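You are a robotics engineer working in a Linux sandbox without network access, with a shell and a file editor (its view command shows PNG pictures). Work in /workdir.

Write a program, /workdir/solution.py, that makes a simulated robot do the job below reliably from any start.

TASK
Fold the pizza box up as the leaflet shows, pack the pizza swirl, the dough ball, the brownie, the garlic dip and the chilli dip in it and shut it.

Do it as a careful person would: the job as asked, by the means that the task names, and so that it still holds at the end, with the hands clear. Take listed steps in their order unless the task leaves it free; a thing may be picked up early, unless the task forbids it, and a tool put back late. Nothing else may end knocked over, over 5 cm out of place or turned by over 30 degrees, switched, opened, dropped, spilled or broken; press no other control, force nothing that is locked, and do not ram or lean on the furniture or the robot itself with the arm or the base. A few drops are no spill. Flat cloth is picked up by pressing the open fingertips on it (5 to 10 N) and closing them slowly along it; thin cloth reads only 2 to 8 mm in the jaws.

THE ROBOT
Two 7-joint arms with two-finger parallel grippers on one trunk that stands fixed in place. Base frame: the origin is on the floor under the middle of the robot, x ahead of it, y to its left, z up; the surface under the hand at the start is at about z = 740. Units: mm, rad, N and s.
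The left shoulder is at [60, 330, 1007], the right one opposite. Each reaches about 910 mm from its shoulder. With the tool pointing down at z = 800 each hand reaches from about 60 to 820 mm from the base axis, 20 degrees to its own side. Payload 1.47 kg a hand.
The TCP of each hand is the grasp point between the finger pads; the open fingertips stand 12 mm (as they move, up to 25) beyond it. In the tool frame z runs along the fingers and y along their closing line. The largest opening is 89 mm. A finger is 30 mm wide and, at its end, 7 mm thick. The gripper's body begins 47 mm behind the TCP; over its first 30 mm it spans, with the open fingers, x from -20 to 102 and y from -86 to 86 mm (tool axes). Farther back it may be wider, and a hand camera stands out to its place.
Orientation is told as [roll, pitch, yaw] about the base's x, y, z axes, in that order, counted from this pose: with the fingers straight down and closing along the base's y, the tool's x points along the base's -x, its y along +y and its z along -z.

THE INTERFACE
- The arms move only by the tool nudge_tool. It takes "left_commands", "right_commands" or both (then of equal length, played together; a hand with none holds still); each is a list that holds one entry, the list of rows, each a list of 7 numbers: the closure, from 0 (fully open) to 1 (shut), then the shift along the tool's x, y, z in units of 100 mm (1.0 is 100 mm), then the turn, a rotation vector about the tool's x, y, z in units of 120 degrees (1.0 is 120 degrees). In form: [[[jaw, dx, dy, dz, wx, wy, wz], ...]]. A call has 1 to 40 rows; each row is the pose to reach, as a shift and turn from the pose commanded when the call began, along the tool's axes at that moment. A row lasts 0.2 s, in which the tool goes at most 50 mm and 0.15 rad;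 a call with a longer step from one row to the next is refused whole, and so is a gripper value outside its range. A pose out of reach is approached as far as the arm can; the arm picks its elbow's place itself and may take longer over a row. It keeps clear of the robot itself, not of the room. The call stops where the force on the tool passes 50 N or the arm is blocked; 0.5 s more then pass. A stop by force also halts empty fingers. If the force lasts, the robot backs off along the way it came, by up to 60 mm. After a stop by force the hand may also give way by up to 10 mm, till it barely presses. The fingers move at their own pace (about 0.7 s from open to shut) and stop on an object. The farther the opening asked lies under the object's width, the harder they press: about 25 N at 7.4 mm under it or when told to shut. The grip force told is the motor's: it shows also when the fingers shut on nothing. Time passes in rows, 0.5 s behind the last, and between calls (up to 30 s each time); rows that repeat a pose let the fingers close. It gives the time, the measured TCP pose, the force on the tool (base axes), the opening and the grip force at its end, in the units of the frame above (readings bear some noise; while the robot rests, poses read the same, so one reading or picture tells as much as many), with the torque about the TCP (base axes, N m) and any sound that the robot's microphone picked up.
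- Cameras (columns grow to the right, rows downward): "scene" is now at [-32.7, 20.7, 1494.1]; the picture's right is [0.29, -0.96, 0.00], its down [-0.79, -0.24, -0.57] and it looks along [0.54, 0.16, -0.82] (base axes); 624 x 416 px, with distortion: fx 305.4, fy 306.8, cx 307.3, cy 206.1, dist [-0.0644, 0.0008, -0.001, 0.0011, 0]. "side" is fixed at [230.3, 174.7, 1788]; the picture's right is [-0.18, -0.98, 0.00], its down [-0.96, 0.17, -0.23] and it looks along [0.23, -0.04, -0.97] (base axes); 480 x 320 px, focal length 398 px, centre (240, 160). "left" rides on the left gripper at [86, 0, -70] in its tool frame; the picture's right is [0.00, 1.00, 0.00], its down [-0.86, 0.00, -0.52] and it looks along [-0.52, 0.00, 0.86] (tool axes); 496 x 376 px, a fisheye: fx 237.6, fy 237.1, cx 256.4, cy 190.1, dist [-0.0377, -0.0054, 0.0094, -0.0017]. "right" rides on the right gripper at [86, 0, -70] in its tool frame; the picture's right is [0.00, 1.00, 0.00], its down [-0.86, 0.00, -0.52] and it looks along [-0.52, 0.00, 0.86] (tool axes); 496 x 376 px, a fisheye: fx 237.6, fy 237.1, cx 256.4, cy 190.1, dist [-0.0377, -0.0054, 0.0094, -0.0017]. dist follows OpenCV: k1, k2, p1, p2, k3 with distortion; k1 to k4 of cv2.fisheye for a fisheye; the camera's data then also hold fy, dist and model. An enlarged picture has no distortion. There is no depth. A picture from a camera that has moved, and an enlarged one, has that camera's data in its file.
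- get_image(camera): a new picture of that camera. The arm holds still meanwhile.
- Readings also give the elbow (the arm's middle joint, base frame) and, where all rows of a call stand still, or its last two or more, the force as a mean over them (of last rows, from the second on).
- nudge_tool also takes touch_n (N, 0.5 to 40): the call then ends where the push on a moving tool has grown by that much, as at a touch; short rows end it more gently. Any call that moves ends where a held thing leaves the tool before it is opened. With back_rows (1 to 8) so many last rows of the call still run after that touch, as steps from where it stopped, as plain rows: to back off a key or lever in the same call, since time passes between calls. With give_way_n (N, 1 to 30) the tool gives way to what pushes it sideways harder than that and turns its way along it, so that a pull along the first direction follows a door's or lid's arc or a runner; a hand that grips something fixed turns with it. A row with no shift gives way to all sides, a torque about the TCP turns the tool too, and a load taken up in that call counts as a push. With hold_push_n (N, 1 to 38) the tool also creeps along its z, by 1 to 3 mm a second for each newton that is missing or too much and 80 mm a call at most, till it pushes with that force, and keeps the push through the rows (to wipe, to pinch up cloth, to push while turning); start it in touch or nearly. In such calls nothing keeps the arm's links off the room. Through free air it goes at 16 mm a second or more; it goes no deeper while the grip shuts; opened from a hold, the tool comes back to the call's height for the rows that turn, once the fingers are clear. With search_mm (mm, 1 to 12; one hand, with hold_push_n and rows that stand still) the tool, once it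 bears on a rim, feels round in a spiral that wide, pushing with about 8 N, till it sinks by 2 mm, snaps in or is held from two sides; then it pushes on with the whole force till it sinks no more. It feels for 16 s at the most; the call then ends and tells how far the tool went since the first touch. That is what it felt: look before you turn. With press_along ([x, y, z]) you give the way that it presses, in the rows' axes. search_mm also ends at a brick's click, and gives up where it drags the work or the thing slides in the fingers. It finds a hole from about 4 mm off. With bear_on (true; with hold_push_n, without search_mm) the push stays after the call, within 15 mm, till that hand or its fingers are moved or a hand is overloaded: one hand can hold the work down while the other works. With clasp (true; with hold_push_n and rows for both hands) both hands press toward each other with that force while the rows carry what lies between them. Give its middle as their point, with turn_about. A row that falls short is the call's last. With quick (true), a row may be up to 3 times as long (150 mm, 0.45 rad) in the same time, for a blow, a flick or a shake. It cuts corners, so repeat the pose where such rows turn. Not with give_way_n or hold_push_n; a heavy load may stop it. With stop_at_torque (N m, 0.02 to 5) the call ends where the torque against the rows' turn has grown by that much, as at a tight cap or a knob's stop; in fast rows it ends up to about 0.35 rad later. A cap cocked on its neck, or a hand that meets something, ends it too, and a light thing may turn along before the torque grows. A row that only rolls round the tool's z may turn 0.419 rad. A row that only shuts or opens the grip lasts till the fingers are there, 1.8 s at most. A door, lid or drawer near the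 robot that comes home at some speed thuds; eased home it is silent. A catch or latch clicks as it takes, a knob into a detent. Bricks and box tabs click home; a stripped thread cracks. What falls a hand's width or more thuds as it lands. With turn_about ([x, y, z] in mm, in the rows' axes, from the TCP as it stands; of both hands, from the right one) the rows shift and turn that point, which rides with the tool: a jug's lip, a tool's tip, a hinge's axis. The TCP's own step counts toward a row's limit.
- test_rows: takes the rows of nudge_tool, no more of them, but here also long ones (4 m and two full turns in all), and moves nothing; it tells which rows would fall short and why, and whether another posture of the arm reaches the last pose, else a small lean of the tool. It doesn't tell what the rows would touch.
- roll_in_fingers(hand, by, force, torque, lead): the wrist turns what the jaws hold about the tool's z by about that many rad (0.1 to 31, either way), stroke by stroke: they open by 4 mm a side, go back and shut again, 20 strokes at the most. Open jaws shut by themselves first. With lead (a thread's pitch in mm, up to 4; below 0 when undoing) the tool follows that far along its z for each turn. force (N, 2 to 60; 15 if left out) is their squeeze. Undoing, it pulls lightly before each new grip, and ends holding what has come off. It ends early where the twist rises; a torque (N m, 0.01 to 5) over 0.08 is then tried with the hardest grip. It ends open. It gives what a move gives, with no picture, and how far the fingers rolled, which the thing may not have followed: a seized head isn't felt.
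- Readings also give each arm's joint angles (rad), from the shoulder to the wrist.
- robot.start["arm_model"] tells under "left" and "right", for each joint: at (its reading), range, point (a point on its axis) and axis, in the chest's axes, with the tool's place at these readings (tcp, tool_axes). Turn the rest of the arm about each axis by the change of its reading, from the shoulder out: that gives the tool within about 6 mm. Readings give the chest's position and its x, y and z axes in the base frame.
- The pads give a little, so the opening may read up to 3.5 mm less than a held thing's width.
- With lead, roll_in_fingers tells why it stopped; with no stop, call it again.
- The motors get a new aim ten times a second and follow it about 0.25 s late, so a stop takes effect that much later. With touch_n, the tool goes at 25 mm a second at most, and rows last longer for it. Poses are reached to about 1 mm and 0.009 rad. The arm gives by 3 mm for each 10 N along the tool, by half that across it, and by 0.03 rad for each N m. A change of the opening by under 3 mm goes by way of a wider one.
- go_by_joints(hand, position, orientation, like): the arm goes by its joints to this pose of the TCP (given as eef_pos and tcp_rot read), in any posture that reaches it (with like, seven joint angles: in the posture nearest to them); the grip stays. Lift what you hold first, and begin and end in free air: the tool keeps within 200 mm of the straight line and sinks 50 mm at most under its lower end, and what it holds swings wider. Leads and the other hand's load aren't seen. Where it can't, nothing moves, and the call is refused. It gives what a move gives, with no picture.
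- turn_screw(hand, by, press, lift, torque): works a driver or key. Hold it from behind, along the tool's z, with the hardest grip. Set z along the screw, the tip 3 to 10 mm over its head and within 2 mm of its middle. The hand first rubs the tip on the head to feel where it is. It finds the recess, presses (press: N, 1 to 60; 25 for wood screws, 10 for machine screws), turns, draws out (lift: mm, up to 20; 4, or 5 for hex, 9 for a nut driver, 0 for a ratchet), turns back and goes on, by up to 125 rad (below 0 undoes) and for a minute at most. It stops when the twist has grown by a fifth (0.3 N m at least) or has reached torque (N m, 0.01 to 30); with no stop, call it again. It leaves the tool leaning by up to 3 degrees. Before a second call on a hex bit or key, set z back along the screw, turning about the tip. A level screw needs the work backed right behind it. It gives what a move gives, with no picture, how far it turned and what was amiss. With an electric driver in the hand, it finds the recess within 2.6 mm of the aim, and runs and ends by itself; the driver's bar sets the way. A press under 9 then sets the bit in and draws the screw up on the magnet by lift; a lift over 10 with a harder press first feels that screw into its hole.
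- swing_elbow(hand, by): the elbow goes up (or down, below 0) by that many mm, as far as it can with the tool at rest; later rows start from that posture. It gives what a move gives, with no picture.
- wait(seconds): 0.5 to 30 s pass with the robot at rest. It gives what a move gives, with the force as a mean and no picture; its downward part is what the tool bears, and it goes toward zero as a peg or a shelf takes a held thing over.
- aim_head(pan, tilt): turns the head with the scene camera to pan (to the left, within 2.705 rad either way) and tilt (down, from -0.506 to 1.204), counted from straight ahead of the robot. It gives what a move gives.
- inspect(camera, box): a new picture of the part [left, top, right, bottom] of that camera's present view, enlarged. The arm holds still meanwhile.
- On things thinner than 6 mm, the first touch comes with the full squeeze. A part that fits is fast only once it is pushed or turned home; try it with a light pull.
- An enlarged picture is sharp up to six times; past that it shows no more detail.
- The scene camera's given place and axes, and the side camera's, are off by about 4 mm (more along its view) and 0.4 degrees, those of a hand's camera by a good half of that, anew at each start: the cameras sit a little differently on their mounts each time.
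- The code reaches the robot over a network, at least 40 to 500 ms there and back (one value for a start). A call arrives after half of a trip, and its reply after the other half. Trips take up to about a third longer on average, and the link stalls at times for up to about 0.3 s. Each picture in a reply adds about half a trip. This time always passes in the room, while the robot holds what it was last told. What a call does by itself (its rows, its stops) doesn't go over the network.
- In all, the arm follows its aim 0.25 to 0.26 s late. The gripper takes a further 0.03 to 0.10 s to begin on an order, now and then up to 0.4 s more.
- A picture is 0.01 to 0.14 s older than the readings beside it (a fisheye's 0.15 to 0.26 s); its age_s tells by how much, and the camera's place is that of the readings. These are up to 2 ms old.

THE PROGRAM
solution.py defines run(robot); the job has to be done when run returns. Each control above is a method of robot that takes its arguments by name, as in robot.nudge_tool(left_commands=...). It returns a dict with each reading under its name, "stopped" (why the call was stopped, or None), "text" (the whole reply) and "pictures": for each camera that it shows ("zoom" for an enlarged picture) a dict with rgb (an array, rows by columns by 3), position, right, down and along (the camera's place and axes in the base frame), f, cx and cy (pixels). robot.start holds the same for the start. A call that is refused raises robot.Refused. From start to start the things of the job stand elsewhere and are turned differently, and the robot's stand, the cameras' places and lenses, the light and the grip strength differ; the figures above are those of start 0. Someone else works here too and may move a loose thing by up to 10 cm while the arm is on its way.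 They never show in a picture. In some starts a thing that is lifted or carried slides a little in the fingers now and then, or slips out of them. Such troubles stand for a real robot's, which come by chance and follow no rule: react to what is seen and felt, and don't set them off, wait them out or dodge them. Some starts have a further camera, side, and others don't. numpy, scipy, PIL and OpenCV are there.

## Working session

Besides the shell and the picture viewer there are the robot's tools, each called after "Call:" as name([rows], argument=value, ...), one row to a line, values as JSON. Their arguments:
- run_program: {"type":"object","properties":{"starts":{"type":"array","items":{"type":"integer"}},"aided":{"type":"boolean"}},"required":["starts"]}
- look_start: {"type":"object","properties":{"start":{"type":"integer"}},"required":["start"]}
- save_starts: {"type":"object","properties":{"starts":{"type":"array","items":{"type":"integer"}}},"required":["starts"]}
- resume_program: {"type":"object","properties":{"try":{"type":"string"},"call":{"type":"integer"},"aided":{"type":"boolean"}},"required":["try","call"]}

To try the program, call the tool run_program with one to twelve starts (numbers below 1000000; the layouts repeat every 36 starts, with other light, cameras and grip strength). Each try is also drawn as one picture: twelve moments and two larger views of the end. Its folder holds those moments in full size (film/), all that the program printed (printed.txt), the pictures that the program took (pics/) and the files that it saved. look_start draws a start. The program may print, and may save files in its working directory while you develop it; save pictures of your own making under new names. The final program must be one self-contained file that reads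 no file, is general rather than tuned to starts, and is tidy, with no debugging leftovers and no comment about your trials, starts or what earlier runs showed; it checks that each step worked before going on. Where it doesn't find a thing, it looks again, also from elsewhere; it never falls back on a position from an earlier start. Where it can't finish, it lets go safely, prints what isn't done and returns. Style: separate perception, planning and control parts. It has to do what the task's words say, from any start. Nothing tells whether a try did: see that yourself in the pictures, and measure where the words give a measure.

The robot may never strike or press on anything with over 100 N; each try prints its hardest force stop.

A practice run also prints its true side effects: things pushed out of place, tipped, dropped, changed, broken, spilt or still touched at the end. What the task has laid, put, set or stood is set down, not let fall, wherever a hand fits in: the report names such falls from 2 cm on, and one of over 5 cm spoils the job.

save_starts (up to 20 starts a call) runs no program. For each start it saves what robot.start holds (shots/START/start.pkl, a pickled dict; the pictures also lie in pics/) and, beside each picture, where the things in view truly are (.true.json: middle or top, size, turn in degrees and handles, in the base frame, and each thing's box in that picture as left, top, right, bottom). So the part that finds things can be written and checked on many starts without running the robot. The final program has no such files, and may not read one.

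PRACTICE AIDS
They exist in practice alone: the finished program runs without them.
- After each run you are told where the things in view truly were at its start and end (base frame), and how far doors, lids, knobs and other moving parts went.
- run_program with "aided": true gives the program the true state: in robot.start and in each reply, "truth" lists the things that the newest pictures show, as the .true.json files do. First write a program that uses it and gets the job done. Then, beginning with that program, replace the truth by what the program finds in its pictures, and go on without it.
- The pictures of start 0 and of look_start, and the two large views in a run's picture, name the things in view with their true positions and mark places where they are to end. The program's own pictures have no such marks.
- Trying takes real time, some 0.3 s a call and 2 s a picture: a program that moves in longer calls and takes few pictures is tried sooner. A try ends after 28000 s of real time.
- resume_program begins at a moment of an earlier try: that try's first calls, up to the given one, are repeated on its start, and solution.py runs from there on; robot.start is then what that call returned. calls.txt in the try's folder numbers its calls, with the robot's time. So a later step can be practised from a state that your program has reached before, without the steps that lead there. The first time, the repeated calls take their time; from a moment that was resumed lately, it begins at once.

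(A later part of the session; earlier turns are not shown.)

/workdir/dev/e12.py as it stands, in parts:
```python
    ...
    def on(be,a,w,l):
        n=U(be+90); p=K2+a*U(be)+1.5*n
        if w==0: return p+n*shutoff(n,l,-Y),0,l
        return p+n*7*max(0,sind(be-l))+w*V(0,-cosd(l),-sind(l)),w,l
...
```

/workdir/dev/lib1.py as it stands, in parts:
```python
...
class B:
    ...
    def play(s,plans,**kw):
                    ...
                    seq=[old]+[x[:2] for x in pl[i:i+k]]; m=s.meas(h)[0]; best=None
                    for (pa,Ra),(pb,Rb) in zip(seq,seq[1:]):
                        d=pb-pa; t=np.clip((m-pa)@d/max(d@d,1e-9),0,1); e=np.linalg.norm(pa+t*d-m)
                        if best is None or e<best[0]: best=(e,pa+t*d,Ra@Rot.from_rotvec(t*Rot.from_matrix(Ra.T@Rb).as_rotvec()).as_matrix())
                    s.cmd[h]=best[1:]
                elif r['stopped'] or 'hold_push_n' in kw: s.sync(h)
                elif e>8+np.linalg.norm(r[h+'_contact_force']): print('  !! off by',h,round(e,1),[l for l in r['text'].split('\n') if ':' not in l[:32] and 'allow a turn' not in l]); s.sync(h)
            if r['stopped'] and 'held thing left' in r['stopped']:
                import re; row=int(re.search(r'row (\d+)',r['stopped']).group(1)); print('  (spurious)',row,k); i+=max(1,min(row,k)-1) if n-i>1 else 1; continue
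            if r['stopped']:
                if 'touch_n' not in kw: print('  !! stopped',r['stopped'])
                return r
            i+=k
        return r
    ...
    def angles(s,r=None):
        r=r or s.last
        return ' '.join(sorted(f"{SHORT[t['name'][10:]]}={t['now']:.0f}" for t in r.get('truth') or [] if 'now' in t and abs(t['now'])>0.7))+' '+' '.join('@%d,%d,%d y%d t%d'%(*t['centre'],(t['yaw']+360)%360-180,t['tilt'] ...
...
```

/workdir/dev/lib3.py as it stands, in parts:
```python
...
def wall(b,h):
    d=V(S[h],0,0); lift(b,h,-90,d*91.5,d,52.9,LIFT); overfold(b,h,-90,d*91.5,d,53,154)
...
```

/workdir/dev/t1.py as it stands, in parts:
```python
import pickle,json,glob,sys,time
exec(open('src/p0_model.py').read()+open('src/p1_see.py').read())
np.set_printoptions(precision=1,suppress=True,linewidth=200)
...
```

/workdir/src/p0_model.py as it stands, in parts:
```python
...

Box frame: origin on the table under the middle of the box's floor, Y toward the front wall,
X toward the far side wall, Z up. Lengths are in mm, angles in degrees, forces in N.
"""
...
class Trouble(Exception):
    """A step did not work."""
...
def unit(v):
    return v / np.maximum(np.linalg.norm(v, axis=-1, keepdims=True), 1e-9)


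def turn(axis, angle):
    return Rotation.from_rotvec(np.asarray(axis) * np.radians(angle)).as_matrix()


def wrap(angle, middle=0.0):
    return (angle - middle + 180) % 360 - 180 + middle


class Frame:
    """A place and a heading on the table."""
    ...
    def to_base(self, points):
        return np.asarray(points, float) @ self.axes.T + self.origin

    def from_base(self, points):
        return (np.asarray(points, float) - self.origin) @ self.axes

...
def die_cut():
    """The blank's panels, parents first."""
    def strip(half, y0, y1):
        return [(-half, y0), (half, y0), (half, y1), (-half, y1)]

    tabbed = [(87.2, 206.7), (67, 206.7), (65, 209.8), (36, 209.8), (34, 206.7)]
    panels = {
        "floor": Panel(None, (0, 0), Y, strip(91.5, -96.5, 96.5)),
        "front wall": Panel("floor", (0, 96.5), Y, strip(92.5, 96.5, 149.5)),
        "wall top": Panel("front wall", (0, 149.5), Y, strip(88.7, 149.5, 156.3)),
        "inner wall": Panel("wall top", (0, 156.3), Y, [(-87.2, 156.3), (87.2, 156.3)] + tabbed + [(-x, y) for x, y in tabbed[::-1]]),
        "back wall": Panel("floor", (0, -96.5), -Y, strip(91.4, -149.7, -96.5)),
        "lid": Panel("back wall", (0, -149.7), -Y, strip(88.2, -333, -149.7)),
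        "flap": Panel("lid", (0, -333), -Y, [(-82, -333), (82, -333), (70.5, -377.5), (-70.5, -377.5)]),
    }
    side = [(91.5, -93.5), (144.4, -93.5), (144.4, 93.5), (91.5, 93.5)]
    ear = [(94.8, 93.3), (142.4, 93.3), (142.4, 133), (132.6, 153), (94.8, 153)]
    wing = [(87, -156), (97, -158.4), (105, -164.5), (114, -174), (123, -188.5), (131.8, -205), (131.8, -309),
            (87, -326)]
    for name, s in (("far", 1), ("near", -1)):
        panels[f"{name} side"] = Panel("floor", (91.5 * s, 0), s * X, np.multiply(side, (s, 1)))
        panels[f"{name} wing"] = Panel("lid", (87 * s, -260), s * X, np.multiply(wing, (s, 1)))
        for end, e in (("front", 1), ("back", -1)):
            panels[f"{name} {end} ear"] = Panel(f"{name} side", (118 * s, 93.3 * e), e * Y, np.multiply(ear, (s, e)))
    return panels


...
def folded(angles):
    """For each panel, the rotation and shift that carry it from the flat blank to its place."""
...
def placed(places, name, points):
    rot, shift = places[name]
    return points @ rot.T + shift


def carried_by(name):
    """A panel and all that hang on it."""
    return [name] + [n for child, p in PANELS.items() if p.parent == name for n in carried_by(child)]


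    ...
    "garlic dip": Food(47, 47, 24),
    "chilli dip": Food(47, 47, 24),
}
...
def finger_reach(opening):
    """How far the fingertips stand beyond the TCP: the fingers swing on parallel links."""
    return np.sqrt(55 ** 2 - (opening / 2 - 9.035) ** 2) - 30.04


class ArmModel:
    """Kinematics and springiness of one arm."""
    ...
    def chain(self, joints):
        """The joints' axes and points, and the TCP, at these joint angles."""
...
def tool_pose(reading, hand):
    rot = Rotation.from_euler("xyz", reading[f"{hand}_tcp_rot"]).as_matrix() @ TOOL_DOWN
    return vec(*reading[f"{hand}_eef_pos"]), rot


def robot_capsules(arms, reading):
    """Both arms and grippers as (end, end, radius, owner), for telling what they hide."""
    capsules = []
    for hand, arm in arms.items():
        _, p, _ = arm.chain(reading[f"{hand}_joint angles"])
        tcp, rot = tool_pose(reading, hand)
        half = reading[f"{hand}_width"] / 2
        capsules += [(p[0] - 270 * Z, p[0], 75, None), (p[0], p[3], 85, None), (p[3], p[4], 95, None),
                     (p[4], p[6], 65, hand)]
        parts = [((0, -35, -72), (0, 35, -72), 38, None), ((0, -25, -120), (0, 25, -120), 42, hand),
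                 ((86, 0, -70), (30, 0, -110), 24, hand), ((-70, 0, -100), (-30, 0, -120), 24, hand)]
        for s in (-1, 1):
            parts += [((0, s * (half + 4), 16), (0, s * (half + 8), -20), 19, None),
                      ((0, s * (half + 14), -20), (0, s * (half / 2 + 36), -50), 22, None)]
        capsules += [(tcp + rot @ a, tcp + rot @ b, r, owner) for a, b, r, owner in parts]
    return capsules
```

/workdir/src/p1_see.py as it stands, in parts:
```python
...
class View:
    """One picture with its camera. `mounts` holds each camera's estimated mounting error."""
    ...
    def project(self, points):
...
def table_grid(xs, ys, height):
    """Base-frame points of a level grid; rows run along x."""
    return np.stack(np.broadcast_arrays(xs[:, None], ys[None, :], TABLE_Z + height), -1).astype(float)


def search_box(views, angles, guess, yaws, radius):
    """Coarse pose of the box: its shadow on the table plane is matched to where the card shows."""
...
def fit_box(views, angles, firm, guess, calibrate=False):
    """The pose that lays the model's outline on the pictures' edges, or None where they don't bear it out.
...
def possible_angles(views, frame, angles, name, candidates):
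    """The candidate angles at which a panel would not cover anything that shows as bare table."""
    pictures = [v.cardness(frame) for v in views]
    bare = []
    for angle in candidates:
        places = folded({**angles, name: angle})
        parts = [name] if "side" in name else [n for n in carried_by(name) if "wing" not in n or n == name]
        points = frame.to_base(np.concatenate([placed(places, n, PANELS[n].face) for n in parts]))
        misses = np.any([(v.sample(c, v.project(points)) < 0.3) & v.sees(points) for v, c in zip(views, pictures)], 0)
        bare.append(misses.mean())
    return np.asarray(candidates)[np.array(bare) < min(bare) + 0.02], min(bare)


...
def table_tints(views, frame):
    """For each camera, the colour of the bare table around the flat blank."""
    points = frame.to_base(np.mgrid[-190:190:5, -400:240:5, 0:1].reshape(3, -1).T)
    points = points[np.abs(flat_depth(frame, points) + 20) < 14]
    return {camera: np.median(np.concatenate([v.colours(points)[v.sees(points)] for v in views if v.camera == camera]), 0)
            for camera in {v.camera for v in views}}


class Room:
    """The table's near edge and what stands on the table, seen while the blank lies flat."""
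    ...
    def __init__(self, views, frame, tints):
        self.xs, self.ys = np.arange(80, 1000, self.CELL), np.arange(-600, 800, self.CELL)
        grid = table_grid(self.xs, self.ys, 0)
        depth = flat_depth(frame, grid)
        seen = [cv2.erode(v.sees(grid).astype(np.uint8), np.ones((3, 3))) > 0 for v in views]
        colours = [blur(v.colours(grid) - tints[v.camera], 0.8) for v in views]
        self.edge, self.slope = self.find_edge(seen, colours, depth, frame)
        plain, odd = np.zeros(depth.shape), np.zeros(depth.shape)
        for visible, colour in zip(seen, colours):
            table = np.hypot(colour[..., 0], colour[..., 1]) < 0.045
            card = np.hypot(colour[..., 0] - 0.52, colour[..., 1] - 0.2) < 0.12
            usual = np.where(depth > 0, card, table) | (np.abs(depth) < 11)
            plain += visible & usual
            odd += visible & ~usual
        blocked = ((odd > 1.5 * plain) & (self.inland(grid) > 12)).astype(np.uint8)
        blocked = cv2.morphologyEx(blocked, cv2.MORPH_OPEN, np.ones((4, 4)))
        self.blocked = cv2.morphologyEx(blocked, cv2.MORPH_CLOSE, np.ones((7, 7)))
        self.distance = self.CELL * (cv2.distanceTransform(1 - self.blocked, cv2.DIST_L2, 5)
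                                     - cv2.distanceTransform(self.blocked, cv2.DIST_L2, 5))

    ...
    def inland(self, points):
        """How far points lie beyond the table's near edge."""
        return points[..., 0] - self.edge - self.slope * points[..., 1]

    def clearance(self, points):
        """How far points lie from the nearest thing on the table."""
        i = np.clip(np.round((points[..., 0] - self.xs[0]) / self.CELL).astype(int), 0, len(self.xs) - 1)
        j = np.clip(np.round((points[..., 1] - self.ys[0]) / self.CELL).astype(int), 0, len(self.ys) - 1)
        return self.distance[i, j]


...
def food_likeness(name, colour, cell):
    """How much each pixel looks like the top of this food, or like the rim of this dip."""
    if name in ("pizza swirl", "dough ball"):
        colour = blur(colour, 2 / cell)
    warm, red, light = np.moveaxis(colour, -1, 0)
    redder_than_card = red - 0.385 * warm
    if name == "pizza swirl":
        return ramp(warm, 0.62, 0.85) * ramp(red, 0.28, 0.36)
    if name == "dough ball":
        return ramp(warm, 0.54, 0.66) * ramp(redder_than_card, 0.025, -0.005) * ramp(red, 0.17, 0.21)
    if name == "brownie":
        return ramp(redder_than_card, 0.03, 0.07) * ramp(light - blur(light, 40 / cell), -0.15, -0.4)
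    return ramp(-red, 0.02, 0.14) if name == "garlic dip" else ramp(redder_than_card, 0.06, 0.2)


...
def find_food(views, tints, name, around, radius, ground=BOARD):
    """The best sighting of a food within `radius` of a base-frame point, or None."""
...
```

View /workdir/v.png

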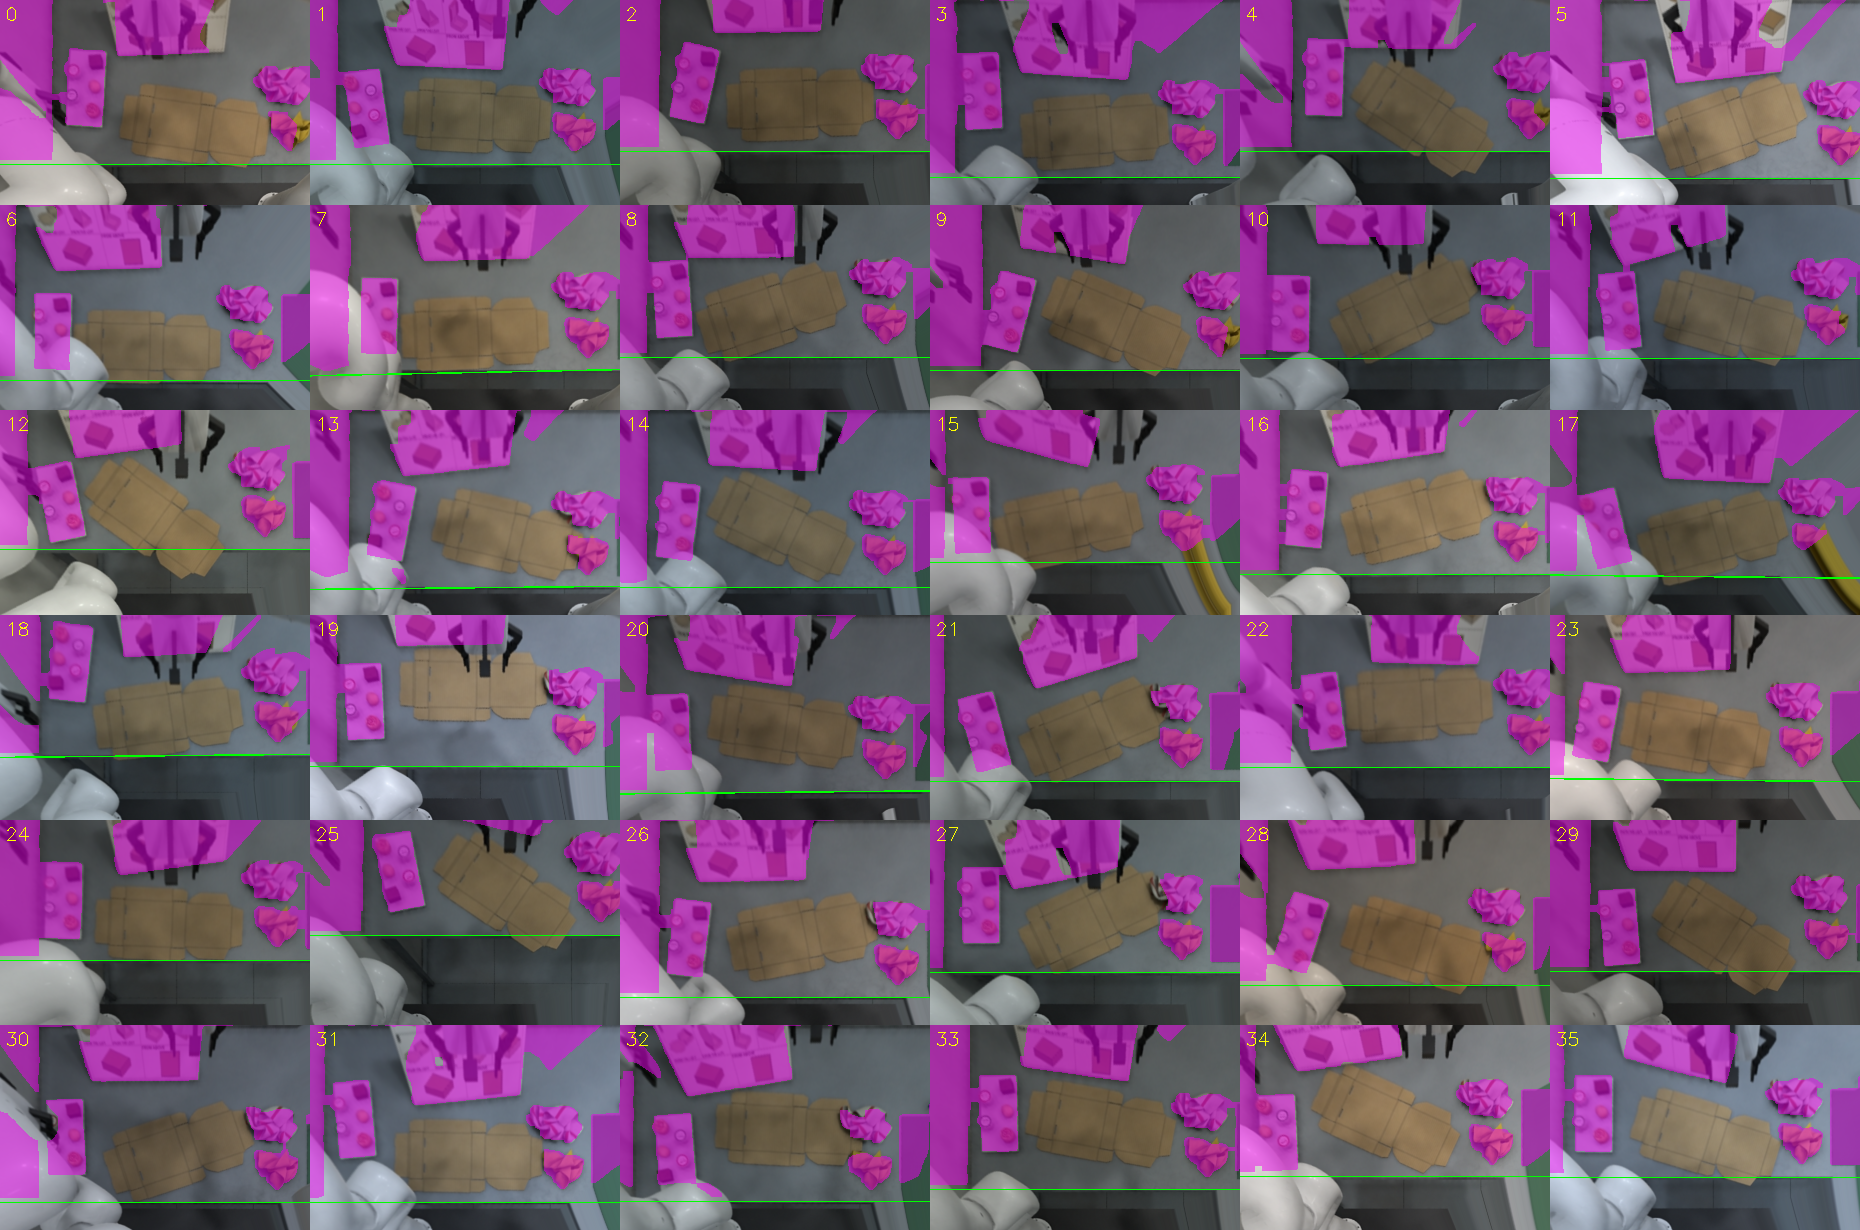

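```bash
cd /workdir/src; python3 - <<'E'
s=open('p1_see.py').read()
s=s.replace('''            usual = np.where(depth > 0, card, table) | (np.abs(depth) < 11)
''','''            between = (np.abs(colour[..., 1] - 0.385 * colour[..., 0]) < 0.03) & (colour[..., 0] < 0.6)
            usual = np.where(np.abs(depth) < 9, between, np.where(depth > 0, card, table))
''')
s+='''

class Eyes:
    """Takes the pictures and keeps track of the box: its pose and the angles of its creases."""

    def __init__(self, robot, arms):
        self.robot, self.arms = robot, arms
        self.mounts = {camera: np.zeros(6) for camera in ("scene",) + HANDS}
        self.frame, self.angles, self.firm = Frame(450, 100, 0), {}, list(PANELS)
        self.tints, self.room, self.scene = {}, None, None

    def view(self, camera):
        reading = self.robot.get_image(camera=camera)
        view = View(camera, reading["pictures"][camera], reading, self.arms, self.mounts)
        if camera == "scene":
            self.scene = view
        return view

    def close_up(self, points):
        """An enlarged scene picture that holds these base-frame points."""
        size = np.array(self.scene.rgb.shape[1::-1])
        pixels = self.scene.project(points)
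        half = size / 2 * np.clip(np.max(np.ptp(pixels, axis=0) / size) * 1.15, 0.17, 1)
        middle = np.clip((pixels.min(0) + pixels.max(0)) / 2, half, size - half)
        reading = self.robot.inspect(camera="scene", box=[int(v) for v in np.r_[middle - half, middle + half]])
        return View("scene", reading["pictures"]["zoom"], reading, self.arms, self.mounts)

    def box_views(self, hands=HANDS):
        places = folded(self.angles)
        outline = np.concatenate([placed(places, name, PANELS[name].rim) for name in self.firm])
        return [self.close_up(self.frame.to_base(outline))] + [self.view(hand) for hand in hands]

    def find_blank(self):
        """Searches the table for the flat blank; tells whether it was found."""
        views = [self.view(camera) for camera in self.mounts]
        guess = search_box(views, {}, self.frame, np.arange(-88, 89, 4), 360)
        frame = fit_box(views, {}, self.firm, guess, calibrate=True)
        self.frame = frame or self.frame
        return views if frame else None

    def calibrate(self, views):
        """Fits the cameras' mounts to pictures of the flat blank, and maps the table around it."""
        frame = fit_box(views, {}, self.firm, self.frame, calibrate=True)
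        if frame:
            self.frame, self.tints = frame, table_tints(views, frame)
            self.room = Room(views, frame, self.tints)
        return frame is not None

    def locate(self, hands=HANDS):
        """Measures the box's pose anew, searching for it if it has moved. Gives the pictures, or None."""
        views = self.box_views(hands)
        frame = fit_box(views, self.angles, self.firm, self.frame)
        if frame is None:
            wide = [self.view("scene")] + views[1:]
            guess = search_box(wide, self.angles, self.frame, self.frame.yaw + np.arange(-42, 43, 3), 140)
            frame = fit_box(wide, self.angles, self.firm, guess)
        self.frame = frame or self.frame
        return views if frame else None

    def angle_range(self, views, name, highest=130):
        """The least and the greatest angle at which the pictures allow a panel to stand."""
        allowed = possible_angles(views, self.frame, self.angles, name, np.arange(0, highest + 1, 2))
        return allowed.min(), allowed.max()

    def mark(self, angles, firm=False):
        """Notes new angles of creases, and whether those panels stand exactly enough to measure the box by."""
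        self.angles.update(angles)
        moved = [n for name in angles for n in carried_by(name)]
        self.firm = [n for n in self.firm if n not in moved] + (list(angles) if firm else [])
'''
s=s.replace("    return np.asarray(candidates)[np.array(bare) < min(bare) + 0.02], min(bare)","    return candidates[np.array(bare) < min(bare) + 0.02]")
open('p1_see.py','w').write(s)
E
cat > p2_plan.py <<'E'


# =============================================================================================
# Planning
# =============================================================================================

def pose(point, yaw, lean=(0, 0), opening=0.0, pad=0.0):
    """A hand's pose in the box frame, as one array that can be interpolated.

    `point` is the middle between the fingertips or, with `pad` at +-1, the end of one finger's pad.
    `lean` is a level vector: the way and the angle by which the back of the hand leans.
    """
    return np.r_[point, yaw, lean[:2], opening, pad].astype(float)


def pad_pose(point, out, yaw, lean, opening):
    """The pad of the finger on the side `out` ends at `point`, and the hand leans that way."""
    return pose(point, yaw, lean * out, opening, np.sign(out @ turn(Z, yaw) @ Y))


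def changed(original, point=None, shift=(0, 0, 0), height=None, opening=None):
    new = original.copy()
    new[:3] = (original[:3] if point is None else point) + shift
    new[2] = new[2] if height is None else height
    new[6] = new[6] if opening is None else opening
    return new


def pose_to_tool(frame, p):
    rot = frame.axes @ turn(vec(-p[5], p[4], 0), 1) @ turn(Z, p[3]) @ TOOL_DOWN
    return frame.to_base(p[:3]) - rot @ vec(0, p[7] * p[6] / 2, finger_reach(p[6])), rot, p[6]


def tool_to_pose(frame, tcp, rot, opening, pad, yaw_near):
    back = -frame.axes.T @ rot[:, 2]
    lean = np.degrees(np.arccos(np.clip(back[2], -1, 1))) * unit(back[:2])
    upright = turn(vec(lean[1], -lean[0], 0), 1) @ frame.axes.T @ rot @ TOOL_DOWN
    point = frame.from_base(tcp + rot @ vec(0, pad * opening / 2, finger_reach(opening)))
    return pose(point, wrap(np.degrees(np.arctan2(upright[1, 0], upright[0, 0])), yaw_near), lean, opening, pad)


# ---- Where the blank has to lie --------------------------------------------------------------

WRIST = 271.0
REACH = 695.0

Needs = namedtuple("Needs", "panels clear on_table wrists")


def line(a, b):
    return np.linspace(vec(*a, 0), vec(*b, 0), int(np.hypot(*np.subtract(a, b)) / 15) + 2)


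TRAY_NEEDS = Needs(
    panels=list(PANELS),
    clear=np.r_[line((-45, 245), (55, 245)), line((205, -150), (205, 150))],
    on_table=np.array([(-166, -15, 0), (-166, 15, 0), (-110, -96, 0), (-110, 96, 0)]),
    wrists={"left": [(246, 0), (-163, 93)], "right": [(-132, 0), (-80, -77)]})
LID_NEEDS = Needs(
    panels=["floor", "lid", "flap", "far wing", "near wing"],
    clear=np.r_[line((-45, -420), (45, -420)), line((190, -300), (190, -220)), line((-170, -300), (-170, -220)),
                line((-92, 125), (92, 125))],
    on_table=np.array([(-154, -275, 0), (-154, -245, 0), (-110, 96, 0)]),
    wrists={"left": [(0, -110)], "right": [(234, -260), (0, -300)]})


def choose_place(room, arms, needs, now):
    """The pose of the blank that best leaves the hands the room and the reach that they need."""
    outline = np.concatenate([PANELS[name].rim[::6] for name in needs.panels])
    spots = table_grid(np.arange(280, 660, 4.0), np.arange(-60, 380, 4.0), 0).reshape(-1, 1, 3)
    best = (np.inf, now)
    for yaw in range(-15, 16, 3):
        def at(points):
            return spots + points @ turn(Z, yaw).T

        def lack(room_left):
            return np.maximum(-room_left, 0).max(1) ** 2

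        cost = lack(room.clearance(at(outline)) - 6) + lack(room.clearance(at(needs.clear)))
        cost += 20 * lack(room.inland(at(needs.on_table)))
        for hand, points in needs.wrists.items():
            span = np.linalg.norm((at(np.c_[points, np.zeros(len(points))]) - arms[hand].shoulder)[..., :2], axis=-1)
            cost += 4 * lack(REACH - span) + 0.1 * lack(span - 290)
        x, y = spots[:, 0, 0], spots[:, 0, 1]
        cost += 0.002 * ((x - 440) ** 2 + (y - 110) ** 2) + 0.4 * yaw ** 2
        i = np.argmin(cost)
        if cost[i] < best[0]:
            best = (cost[i], Frame(x[i], y[i], yaw))
    return best[1]


def drag_holds(room, frame, goal):
    """Where two fingertips press on the blank to slide it: on the floor, and on a borne part of the lid."""
    spots = np.mgrid[-60:61:20, -280:-199:20, CARD:CARD + 1].reshape(3, -1).T
    free = np.min([[room.inland(f.to_base(spots)) - 30, room.clearance(f.to_base(spots)) - 50] for f in (frame, goal)], (0, 1))
    spot = spots[np.argmax(np.minimum(free, 0) - 0.01 * np.hypot(spots[:, 0], spots[:, 1] + 240))]
    return {"left": pose((0, 10, CARD), -180, (0, 15)), "right": pose(spot, -180, (0, -8))}


def drag_path(press, frame, goal):
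    """The poses of a fingertip that stays on its spot of the blank while the blank goes to the goal."""
    path = []
    for share in np.linspace(0, 1, 9)[1:]:
        swing = share * wrap(goal.yaw - frame.yaw)
        stage = Frame(frame.x + share * (goal.x - frame.x), frame.y + share * (goal.y - frame.y), frame.yaw + swing)
        path.append(pose(frame.from_base(stage.to_base(press[:3])), press[3] + swing, turn(Z, swing)[:2, :2] @ press[4:6]))
    return path


# ---- Folding a panel that lies flat ----------------------------------------------------------

FOLD_OPENING = 40.0


class Crease:
    """How one hand folds a panel: the card springs back by about a third, so it is bent well past its place."""

    def __init__(self, name, hand, yaw, over=0, least=0, depth=10, hinge=None, length=None, lean=20):
        panel = PANELS[name]
        self.name, self.hand, self.yaw, self.over, self.least = name, hand, yaw, over, least
        self.depth, self.lean, self.out = depth, lean, panel.out
        self.hinge = panel.hinge * (1, 1, 0) if hinge is None else vec(*hinge, 0)
        self.length = length or panel.length

    def along(self, angle):
        return self.out * cos(angle) + Z * sin(angle)

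    def pad_at(self, point, lean=None):
        return pad_pose(point, self.out, self.yaw, self.lean if lean is None else lean, FOLD_OPENING)

    def beside(self, gap, height, lean=None):
        return self.pad_at(self.hinge + self.out * (self.length + gap) + height * Z, lean)

    def behind(self, angle):
        """The pad behind the panel when that stands at this angle."""
        contact = max(angle, 90 - self.lean)
        edge = self.hinge + CARD / 2 * Z + self.length * self.along(angle)
        return self.pad_at(edge - self.depth * self.along(contact) + CARD / 2 * self.along(contact - 90))

    def sweep(self, start, end):
        return [self.behind(a) for a in np.linspace(start, end, int(abs(end - start) / 9) + 2)]


FAR_SIDE = Crease("far side", "left", -90, over=156, least=80, depth=12)
NEAR_SIDE = Crease("near side", "right", -90, over=156, least=80, depth=12)
INNER_WALL = Crease("inner wall", "left", -180, hinge=(0, 151), length=55.7)
BACK_WALL = Crease("back wall", "right", -180, over=100, depth=20, length=281, lean=45)
NEAR_WING = Crease("near wing", "right", -270, over=164, least=86)
FAR_WING = Crease("far wing", "right", -270, over=164, least=86)
FLAP = Crease("flap", "right", -180, over=100, least=30)

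RIGHT_HOLDS_FLOOR = pose((-48, 0, CARD), 0, (-18, 0))
LEFT_HOLDS_FLOOR = pose((45, 0, CARD), -180, (18, 0))
RIGHT_HOLDS_TRAY = pose((-10, -30, CARD), 0, (-15, -10))
LEFT_HOLDS_TRAY = pose((0, 10, CARD), -180, (0, 20))
LEFT_HOLDS_LID = pose((0, -245, CARD), -180, (0, 30))


def ear_path(hand, side, end):
    """Shut fingers sweep an ear of a standing side wall far in: the way down to it, in, and out again."""
    own_side = side == (1 if hand == "left" else -1)

    def behind(angle, gap=0.0, height=14):
        along, normal = vec(-side * sin(angle), end * cos(angle), 0), vec(side * cos(angle), end * sin(angle), 0)
        point = vec(92 * side, 93.3 * end, height) + 35 * along + normal * (gap + 1.5 + np.abs(normal) @ (15, 11, 0))
        return pose(point, -180 if hand == "left" else 0, (10 * side * own_side * min(1, angle / 90), 8 * end))

    return ([behind(0, 24, 85), behind(0, 24)],
            [behind(a) for a in range(0, 156, 5)],
            [behind(a) for a in range(155, 69, -10)] + [behind(70, 25), behind(70, 25, 85)])


# ---- The double front wall -------------------------------------------------------------------

def upright(angle):
    return Y * cos(angle) + Z * sin(angle)


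def on_inner_wall(front, top, inner, distance):
    """A point of the inner wall's outer face, at these angles of the three creases."""
    total = front + top + inner
    return (PANELS["front wall"].hinge + 53 * upright(front) + 6.8 * upright(front + top)
            + distance * upright(total) + CARD / 2 * upright(total - 90))


def front_pose(point, opening, lean):
    return pad_pose(point, Y, -180, lean, opening)


def front_raise_path():
    """One pad goes under the lifted inner wall and creases the front wall upright."""
    under = [front_pose((0, 214, 7), 40, 20), front_pose((0, 196, 7), 40, 20)]
    up = [front_pose(on_inner_wall(a, 12, 22, 28), 40, 35 - a / 7) for a in range(10, 91, 10)]
    away = [front_pose(on_inner_wall(a, 12, 22, 28), 40, 22) for a in range(90, 39, -10)]
    return under, up, away + [front_pose((0, 190, 70), 46, 25), front_pose((5, 215, 58), 46, 48)]


def front_roll_path():
    """The outer pad stays on the front wall while the inner fingertip rolls the inner wall over the ears."""
    def stage(front, top, inner, distance, lean, opening=None):
        tip = on_inner_wall(front, top, inner, distance) + 10 * X
        opening = opening or (97.5 - tip[1]) / cos(lean)
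        return front_pose(tip + opening * upright(-lean), opening, lean)

    return ([stage(a, 13, 10, 31, lean, 46) for a, lean in ((50, 48), (60, 55), (75, 55), (85, 55))],
            [stage(90, *s) for s in ((28, 17, 31, 55), (40, 19, 32, 46), (50, 20, 33, 38), (62, 21, 34, 30),
                                     (73, 22, 35, 22), (83, 25, 36, 14), (88, 32, 37, 8), (88, 47, 38, 3),
                                     (88, 62, 39, 0), (88, 75, 40, 0))] + [front_pose((10, 98.5, 18), 11, 0)])


def seat_pose(tilt, height, opening):
    """The jaws round the double wall, tilted so that the palm's edge can press on the wall's top."""
    return pose((10 + 0.4 * tilt, 93.3, height), -180, (-tilt, 0), opening)


# ---- Packing ---------------------------------------------------------------------------------

SLOTS = {"brownie": (0, 32), "pizza swirl": (33, -35), "dough ball": (-33, -35),
         "garlic dip": (-52, 32), "chilli dip": (52, 32)}
CARRY_HEIGHT = 82.0

Grasp = namedtuple("Grasp", "yaw lean width")


def reaching_lean(point, shoulder):
    """The least lean toward the shoulder with which the hand reaches a base-frame point."""
    away = (point - shoulder)[:2]
    return -unit(away) * np.degrees(np.arcsin(np.clip((np.linalg.norm(away) - REACH) / WRIST, 0, 0.7)))


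def choose_grasp(name, sighting, shoulder, obstacles):
    """A grasp from above, in base axes, whose fingers keep clear of these (point, radius) obstacles."""
    food, away = FOODS[name], sighting.point - shoulder
    natural = np.degrees(np.arctan2(away[1], away[0])) - 180
    lean = reaching_lean(sighting.point, shoulder)
    options = [(natural + a, food.length) for a in range(-80, 81, 10)]
    if name == "brownie":
        options = [(natural + wrap(2 * (sighting.yaw + a - natural)) / 2, w) for a, w in ((90, food.length), (0, food.width))]

    def cost(option):
        closing = turn(Z, option[0]) @ Y
        fingers = [sighting.point + s * (option[1] / 2 + 16) * closing + t * np.cross(Z, closing)
                   for s in (-1, 1) for t in (-12, 12)]
        gap = min([np.linalg.norm((f - p)[:2]) - r for f in fingers for p, r in obstacles] + [20])
        return -10 * gap + abs(option[0] - natural) * (0.2 + np.linalg.norm(lean) / 4)

    yaw, width = min(options, key=cost)
    across = (turn(Z, yaw) @ X)[:2]
    return Grasp(yaw, across * (lean @ lean) / (lean @ across) if lean.any() else lean, width)


# ---- Shutting --------------------------------------------------------------------------------

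BACK_HINGE = PANELS["back wall"].hinge
LID_HINGE = BACK_HINGE + 53 * Z


def shut_fingers_on(point, normal, lean):
    """The right hand's shut fingers, leaning back, against a panel's face at `point`."""
    back, side = upright(90 + lean), upright(lean)
    stand_off = max(abs(half * side @ normal) - k * back @ normal for k, half in ((0, 6.5), (8.5, 13)))
    return pad_pose(point + normal * (CARD / 2 + stand_off), -Y, -180, lean, 0)


def under_lid(angle, lean=60):
    return shut_fingers_on(BACK_HINGE + 222 * upright(180 - angle), upright(270 - angle), lean)


def on_lid(slope, distance, opening, lean):
    """The right hand's upper finger on the lid; as it opens, the lower finger gets behind the back wall."""
    point, normal = LID_HINGE + distance * upright(slope), upright(slope + 90)
    if opening == 0:
        return shut_fingers_on(point, normal, lean)
    point = point + normal * (CARD / 2 + 7 * max(0, sin(slope - lean))) - opening * upright(lean)
    return pad_pose(point, -Y, -180, lean, opening)


def on_flap(slope, angle, distance, lean):
    """The left hand's lower pad on the flap."""
    point = LID_HINGE + 183.3 * upright(slope) + distance * upright(slope - angle)
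    return front_pose(point + CARD / 2 * upright(slope - angle + 90), 30, lean)


LID_LOWERING = [on_lid(*s) for s in ((78, 162, 0, 60), (65, 150, 0, 55), (55, 140, 0, 48), (47, 128, 20, 42),
                                     (40, 105, 60, 34), (33, 82, 85, 28), (25, 71, 83, 37))]
LID_FOLLOWING = [on_lid(18, 60, 77, 40), on_lid(11, 50, 70, 43)]
FLAP_TUCKING = [on_flap(*s) for s in ((25, 70, 23, 50), (23, 90, 23, 50), (21, 110, 23, 55), (18, 124, 23, 60),
                                      (14, 125, 21, 60), (11, 123, 20, 60))]
E
cat > p3_ctl.py <<'E'


# =============================================================================================
# Control
# =============================================================================================

class Slipped(Trouble):
    """What the hand carried has left the fingers."""


class Hands:
    """Moves the arms through poses given in the box frame, and does the moves that go by feel."""

    def __init__(self, robot, arms, eyes):
        self.robot, self.arms, self.eyes = robot, arms, eyes
        self.reading = robot.start
        self.aim = {hand: (*tool_pose(self.reading, hand), self.opening(hand)) for hand in HANDS}
        self.pressing, self.carrying, self.clicks = set(), False, 0

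    # ---- Readings ----

    def opening(self, hand):
        return float(np.clip(self.reading[f"{hand}_width"], 0, FULL_OPENING))

    def force(self, hand, mean=False):
        force = (mean and self.reading.get(f"{hand}_mean force")) or self.reading[f"{hand}_contact_force"]
        return vec(*force) @ self.eyes.frame.axes

    def give(self, hand):
        axes = self.eyes.frame.axes
        return axes.T @ self.arms[hand].give(self.reading[f"{hand}_joint angles"]) @ axes

    def as_pose(self, hand, tool, pad):
        joints, arm, frame = self.reading[f"{hand}_joint angles"], self.arms[hand], self.eyes.frame
        axes, points, _ = arm.chain(joints)
        away = points[5] - arm.shoulder
        twist = -joints[6] * np.sign(axes[6] @ tool[1][:, 2])
        return tool_to_pose(frame, *tool, pad, np.degrees(np.arctan2(away[1], away[0]) + twist) - 180 - frame.yaw)

    def aimed(self, hand, pad=0.0):
        return self.as_pose(hand, self.aim[hand], pad)

    def measured(self, hand, pad=0.0):
        return self.as_pose(hand, (*tool_pose(self.reading, hand), self.opening(hand)), pad)

    # ---- Plain moves ----

    def rows(self, paths, step):
        """Cuts the hands' paths, played together, into rows of (tcp, rotation, opening)."""
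        frame = self.eyes.frame
        last = {hand: self.aimed(hand, path[0][7]) for hand, path in paths.items()}
        rows = []
        for i in range(max(map(len, paths.values()))):
            goal = {hand: path[min(i, len(path) - 1)] for hand, path in paths.items()}
            changes = [goal[hand] - last[hand] for hand in paths]
            count = int(np.ceil(max(max(np.linalg.norm(d[:3]) / step, abs(d[6]) / max(step, 8),
                                        (abs(d[3]) + np.hypot(*d[4:6])) / 7.5, 0.1) for d in changes)))
            rows += [{hand: pose_to_tool(frame, last[hand] + (goal[hand] - last[hand]) * k / count) for hand in paths}
                     for k in range(1, count + 1)]
            last = goal
        return rows

    def send(self, rows, **options):
        commands = {}
        for hand in rows[0]:
            tcp, rot, _ = self.aim[hand]
            commands[f"{hand}_commands"] = [[
                [float(np.clip(1 - opening / FULL_OPENING, 0, 1)), *((p - tcp) @ rot / 100).tolist(),
                 *(Rotation.from_matrix(rot.T @ r).as_rotvec() / np.radians(120)).tolist()]
                for p, r, opening in (row[hand] for row in rows)]]
        self.reading = self.robot.nudge_tool(**commands, **options)
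        self.clicks += sum(text.count("click") for text in self.reading["text"].split("\n") if text.startswith("heard"))
        self.aim.update(rows[-1])
        return self.reading["stopped"]

    def take_aim(self, hand, loaded=False):
        """Sets the hand's aim from its reading, where the robot has changed it or the two have drifted apart."""
        tcp, rot = tool_pose(self.reading, hand)
        if loaded:
            tcp = tcp - self.eyes.frame.axes @ self.give(hand) @ self.force(hand)
        self.aim[hand] = (tcp, rot, self.aim[hand][2])

    def move(self, step=40.0, rest=0, touch=None, **paths):
        """Plays paths (left=[poses], right=[poses]) at `step` mm a row, then `rest` still rows.

        With `touch` (N) the move ends where the hand meets something; the result tells whether it did.
        """
        rows = self.rows(paths, step)
        rows += rows[-1:] * rest
        while rows:
            count = next((i for i, row in enumerate(rows) if i == 40 or any(
                np.trace(self.aim[h][1].T @ row[h][1]) < -0.7 for h in paths)), len(rows))
            stopped = self.send(rows[:count], **({"touch_n": touch} if touch else {}))
            if stopped:
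                row = re.search(r"row (\d+)", stopped)
                count = min(int(row.group(1)), count) if row else count
                self.aim.update(rows[count - 1])
                touched = "as much as was asked" in stopped
                for hand in paths:
                    self.take_aim(hand, loaded=touched)
                if touched:
                    return True
                if "left the tool" not in stopped:
                    raise Trouble(stopped)
                if self.carrying:
                    raise Slipped(stopped)
                if count < len(rows):
                    self.move(step=step, **{h: [self.as_pose(h, rows[count - 1][h], 0)] for h in paths})
            else:
                self.check_arrival(paths)
            rows = rows[count:]
        return False

    def check_arrival(self, hands):
        for hand in hands:
            tcp, rot = tool_pose(self.reading, hand)
            miss, load = np.linalg.norm(tcp - self.aim[hand][0]), np.linalg.norm(self.force(hand))
            short = re.search(f"{hand} hand out of reach.*", self.reading["text"])
            if short and miss > 4 + load:
                raise Trouble(short.group(0))
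            if load < 1.6 and (miss > 1.5 or Rotation.from_matrix(rot.T @ self.aim[hand][1]).magnitude() > 0.015):
                self.take_aim(hand)

    def wait(self, seconds):
        self.reading = self.robot.wait(seconds=seconds)

    def travel(self, height=90.0, **goals):
        """Goes up to a safe height, across, and down to the goals."""
        paths = {}
        for hand, goal in goals.items():
            start = self.aimed(hand, goal[7])
            paths[hand] = [changed(start, height=max(start[2], height)), changed(goal, height=max(goal[2], height)), goal]
        self.move(**paths)

    # ---- Moves by feel ----

    def push(self, hand, path, direction, force, rest, **options):
        """Plays a path while the tool creeps along `direction` so as to keep pushing with `force`."""
        rows = self.rows({hand: path}, 20)
        along = self.eyes.frame.axes @ direction @ self.aim[hand][1]
        stopped = self.send(rows + rows[-1:] * rest, hold_push_n=float(force), press_along=along.tolist(), **options)
        self.take_aim(hand, loaded=not stopped)
        if stopped and "left the tool" not in stopped:
            raise Trouble(stopped)

    def touch_down(self, hand, spot):
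        self.move(**{hand: [changed(spot, shift=8 * Z)]})
        if not self.move(step=2, touch=3, **{hand: [changed(spot, shift=-7 * Z)]}):
            raise Trouble("the fingertips found nothing to press on")

    def hold_down(self, hand, spot, force):
        """Presses the card on the table with shut fingertips and leaves the push on."""
        self.touch_down(hand, spot)
        self.pressing.add(hand)
        creep = -unit(self.give(hand) @ Z)
        self.push(hand, [self.aimed(hand)], creep, -force * creep[2], 13, bear_on=True)

    def let_go(self, *hands):
        """Takes the push off along the way that the arm has yielded, so that the card stays put."""
        hands = [hand for hand in hands if hand in self.pressing]
        if hands:
            self.pressing -= set(hands)
            for hand in hands:
                self.take_aim(hand, loaded=True)
            spots = {hand: self.measured(hand) for hand in hands}
            self.move(step=6, **{h: [changed(p, opening=0), changed(p, shift=9 * Z, opening=0)] for h, p in spots.items()})

    def drag(self, holds, goal, force=13):
        """Slides the blank to `goal` under two fingertips."""
        frame, paths = self.eyes.frame, {}
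        self.travel(**{hand: changed(spot, shift=25 * Z) for hand, spot in holds.items()})
        for hand, spot in holds.items():
            self.touch_down(hand, spot)
            self.pressing.add(hand)
        for hand, spot in holds.items():
            path = drag_path(spot, frame, goal)
            push = self.give(hand) @ (force * Z)
            pull = self.give(hand) @ (0.3 * force * unit(path[-1][:3] - spot[:3]))
            paths[hand] = [changed(spot, shift=-push)] * 2 + [changed(p, shift=pull - push) for p in path]
        self.move(step=8, rest=1, **paths)
        self.let_go(*holds)

    def lift_edge(self, crease, angles, force=13):
        """Lifts a panel off the table by friction: a pad presses on its cut edge and follows its arc.

        Tells whether the edge stayed on the pad.
        """
        hand, out, length = crease.hand, crease.out, crease.length
        self.travel(**{hand: crease.beside(8, 9, 6)})
        start = crease.beside(6, 0.7, 6)
        self.move(step=3, rest=2, **{hand: [changed(start, shift=-self.give(hand) @ (3 * Z))]})
        creep = unit(np.minimum(-self.give(hand) @ out, vec(np.inf, np.inf, 0)))
        self.push(hand, [self.aimed(hand, start[7])], creep, -creep @ (force * out + 0.45 * force * Z), 11)
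        edge = self.measured(hand, start[7])[:3]
        if self.force(hand) @ out < 0.4 * force or abs((edge - crease.hinge) @ out - length) > 8:
            return False
        for angle in angles:
            point, now = self.edge_angle(crease, edge)
            load = force * crease.along(angle) - min(250, 14 * angle) / length * crease.along(angle + 90)
            self.take_aim(hand)
            spring = self.give(hand) @ (self.force(hand) - load)
            path = [changed(start, point + length * (crease.along(now + (angle - now) * s) - crease.along(now)) + spring * s)
                    for s in (0.25, 0.5, 0.75, 1)]
            self.push(hand, path, -crease.along((angle + now) / 2), force, 2)
            if self.force(hand) @ crease.along(angle) < 0.3 * force:
                return False
        self.lifted_from = edge
        return True

    def edge_angle(self, crease, flat_edge):
        point = self.measured(crease.hand, crease.beside(0, 0)[7])[:3]
        arm = point - flat_edge + crease.length * crease.out
        return point, np.degrees(np.arctan2(arm[2], arm @ crease.out))

    def release_edge(self, crease):
        """Lets a lifted panel spring back part of the way, and leaves it."""
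        point, now = self.edge_angle(crease, self.lifted_from)
        path = [crease.pad_at(point + crease.length * (crease.along(now - 20 * s) - crease.along(now))
                              - (1 - s) * self.give(crease.hand) @ self.force(crease.hand), 6) for s in (0.25, 0.5, 0.75, 1)]
        self.move(**{crease.hand: path + [changed(path[-1], shift=15 * crease.out)]})

    def bend_over(self, crease, angle, seconds):
        """Gets a pad under a lifted panel, bends it to `angle` and keeps it there. Gives its resistance."""
        hand, end = crease.hand, crease.behind(angle)
        self.move(step=8, **{hand: [crease.beside(9, 5)]})
        self.move(step=8, rest=2, **{hand: [crease.beside(-4, 5)] + crease.sweep(30, angle)})
        for _ in range(round(seconds / 1.7)):
            miss = (end - self.measured(hand, end[7]))[:3] * (np.linalg.norm(self.force(hand)) < 18)
            miss *= 0.8 * min(1, 6 / max(np.linalg.norm(miss), 0.1))
            self.move(rest=5, **{hand: [changed(self.aimed(hand, end[7]), shift=miss)]})
        resistance = self.force(hand, mean=True) @ crease.along(angle - 90)
        clear = crease.hinge + 35 * crease.out
        self.move(step=15, **{hand: crease.sweep(angle, 70) + [crease.pad_at(clear + 45 * Z), crease.pad_at(clear + 90 * Z, 12)]})
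        return resistance
E
cat > p4_job.py <<'E'


# =============================================================================================
# The job
# =============================================================================================

class Job:
    """The steps in the leaflet's order, each checked before the next begins."""

    def __init__(self, robot):
        self.robot = robot
        self.arms = {hand: ArmModel(robot.start, hand) for hand in HANDS}
        self.eyes = Eyes(robot, self.arms)
        self.hands = Hands(robot, self.arms, self.eyes)
        self.packed = []

    def steps(self):
        return [("find the blank", self.survey),
                ("slide the blank to where the tray can be folded", lambda: self.slide_box(TRAY_NEEDS)),
                ("fold up the side walls", self.fold_sides),
                ("fold in the ears", self.fold_ears),
                ("fold up the front wall and lock its tabs", self.fold_front),
                ("slide the box to where the lid can be folded", lambda: self.slide_box(LID_NEEDS)),
                ("fold up the back wall", self.fold_back),
                ("fold in the lid's wings and flap", self.fold_lid),
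                ("pack the food", self.pack),
                ("shut the lid", self.shut)]

    # ---- Looking ----

    def in_box_frame(self, point, yaw, lean=(0, 0), opening=0.0):
        """A pose given in base axes."""
        frame = self.eyes.frame
        return pose(frame.from_base(point), yaw - frame.yaw, vec(*lean, 0) @ frame.axes, opening)

    def survey(self):
        """Finds the blank, then views it with each hand from two opposite sides to calibrate the cameras."""
        eyes = self.eyes
        views = eyes.find_blank()
        for pan in (0.3, -0.3, 0.9):
            if views is None:
                self.robot.aim_head(pan=pan, tilt=0.95)
                views = eyes.find_blank()
        if views is None:
            raise Trouble("no flat pizza box is in sight")
        x, y = np.clip(eyes.frame.x - 30, 380, 520), np.clip(eyes.frame.y, 50, 220)
        for yaw in (-90, -180, -270):
            self.hands.move(rest=1, **{hand: [self.in_box_frame((x, y + dy, TABLE_Z + 210), yaw, opening=FULL_OPENING)]
                                       for hand, dy in (("left", 190), ("right", -230))})
            views += [eyes.view(camera) for camera in (HANDS + ("scene",))]
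        if not eyes.calibrate(views + eyes.box_views(())):
            raise Trouble("the pictures of the blank do not agree")

    def look(self):
        """Measures where the box is; if that fails, looks again with the free hands raised."""
        views = self.eyes.locate()
        if views is None:
            free = [hand for hand in HANDS if hand not in self.hands.pressing]
            self.hands.move(rest=1, **{hand: [changed(self.hands.aimed(hand), height=190)] for hand in free})
            views = self.eyes.locate()
        if views is None:
            raise Trouble("the box is not where it can be seen")
        return views

    def park(self, hand):
        """Puts a hand where it is out of the other's way and its camera sees the box."""
        self.hands.let_go(hand)
        spot = (-20, 250, 150) if hand == "left" else (-20, -300, 200)
        self.hands.travel(110, **{hand: pose(spot, -180, opening=self.hands.aim[hand][2])})

    # ---- Folding ----

    def slide_box(self, needs):
        eyes = self.eyes
        goal = choose_place(eyes.room, self.arms, needs, eyes.frame)
        for attempt in range(3):
            self.look()
            if eyes.frame.gap(goal) < 8 + 4 * attempt:
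                return
            self.hands.drag(drag_holds(eyes.room, eyes.frame, goal), goal)
            eyes.frame = goal
            self.hands.move(**{hand: [changed(self.hands.aimed(hand), height=100)] for hand in HANDS})
        self.look()
        if eyes.frame.gap(goal) > 40:
            raise Trouble("the blank does not slide")

    def hold(self, hand, spot, force):
        self.hands.travel(**{hand: changed(spot, shift=40 * Z)})
        self.hands.hold_down(hand, spot, force)

    def lift(self, crease, angles=(8, 20, 34, 48), force=13):
        """Gets a flat panel's edge off the table, pressing harder each time that it slips."""
        for factor in (1, 1.15, 1.3):
            self.look()
            if self.hands.lift_edge(crease, angles, force * factor):
                return
            now = self.hands.measured(crease.hand, crease.beside(0, 0)[7])
            self.hands.move(step=8, **{crease.hand: [changed(now, shift=6 * Z, opening=FOLD_OPENING),
                                                     crease.beside(10, max(now[2] + 10, 40), 6), crease.beside(10, 90, 6)]})
        raise Trouble(f"the {crease.name} does not come off the table")

    def fold(self, crease, seconds):
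        """Lifts a panel, bends it over and looks whether it stays up far enough."""
        self.lift(crease)
        self.hands.release_edge(crease)
        for extra in (0, 5, 8):
            resistance = self.hands.bend_over(crease, crease.over + extra, seconds)
            self.eyes.mark({crease.name: 0.66 * crease.over - 10})
            least, _ = self.eyes.angle_range(self.look(), crease.name)
            print('   fold', crease.name, round(resistance, 1), least, _)
            if resistance > 1:
                return
            self.hands.move(**{crease.hand: [crease.beside(10, 90), crease.beside(10, 20)]})
        raise Trouble(f"the {crease.name} does not stay up")

    def fold_sides(self):
        hands = self.hands
        hands.travel(left=FAR_SIDE.beside(8, 100, 6))
        self.hold("right", RIGHT_HOLDS_FLOOR, 32)
        self.fold(FAR_SIDE, 10)
        hands.let_go("right")
        hands.travel(right=NEAR_SIDE.beside(8, 90, 6))
        self.hold("left", LEFT_HOLDS_FLOOR, 32)
        self.fold(NEAR_SIDE, 10)

    def fold_ear(self, hand, name):
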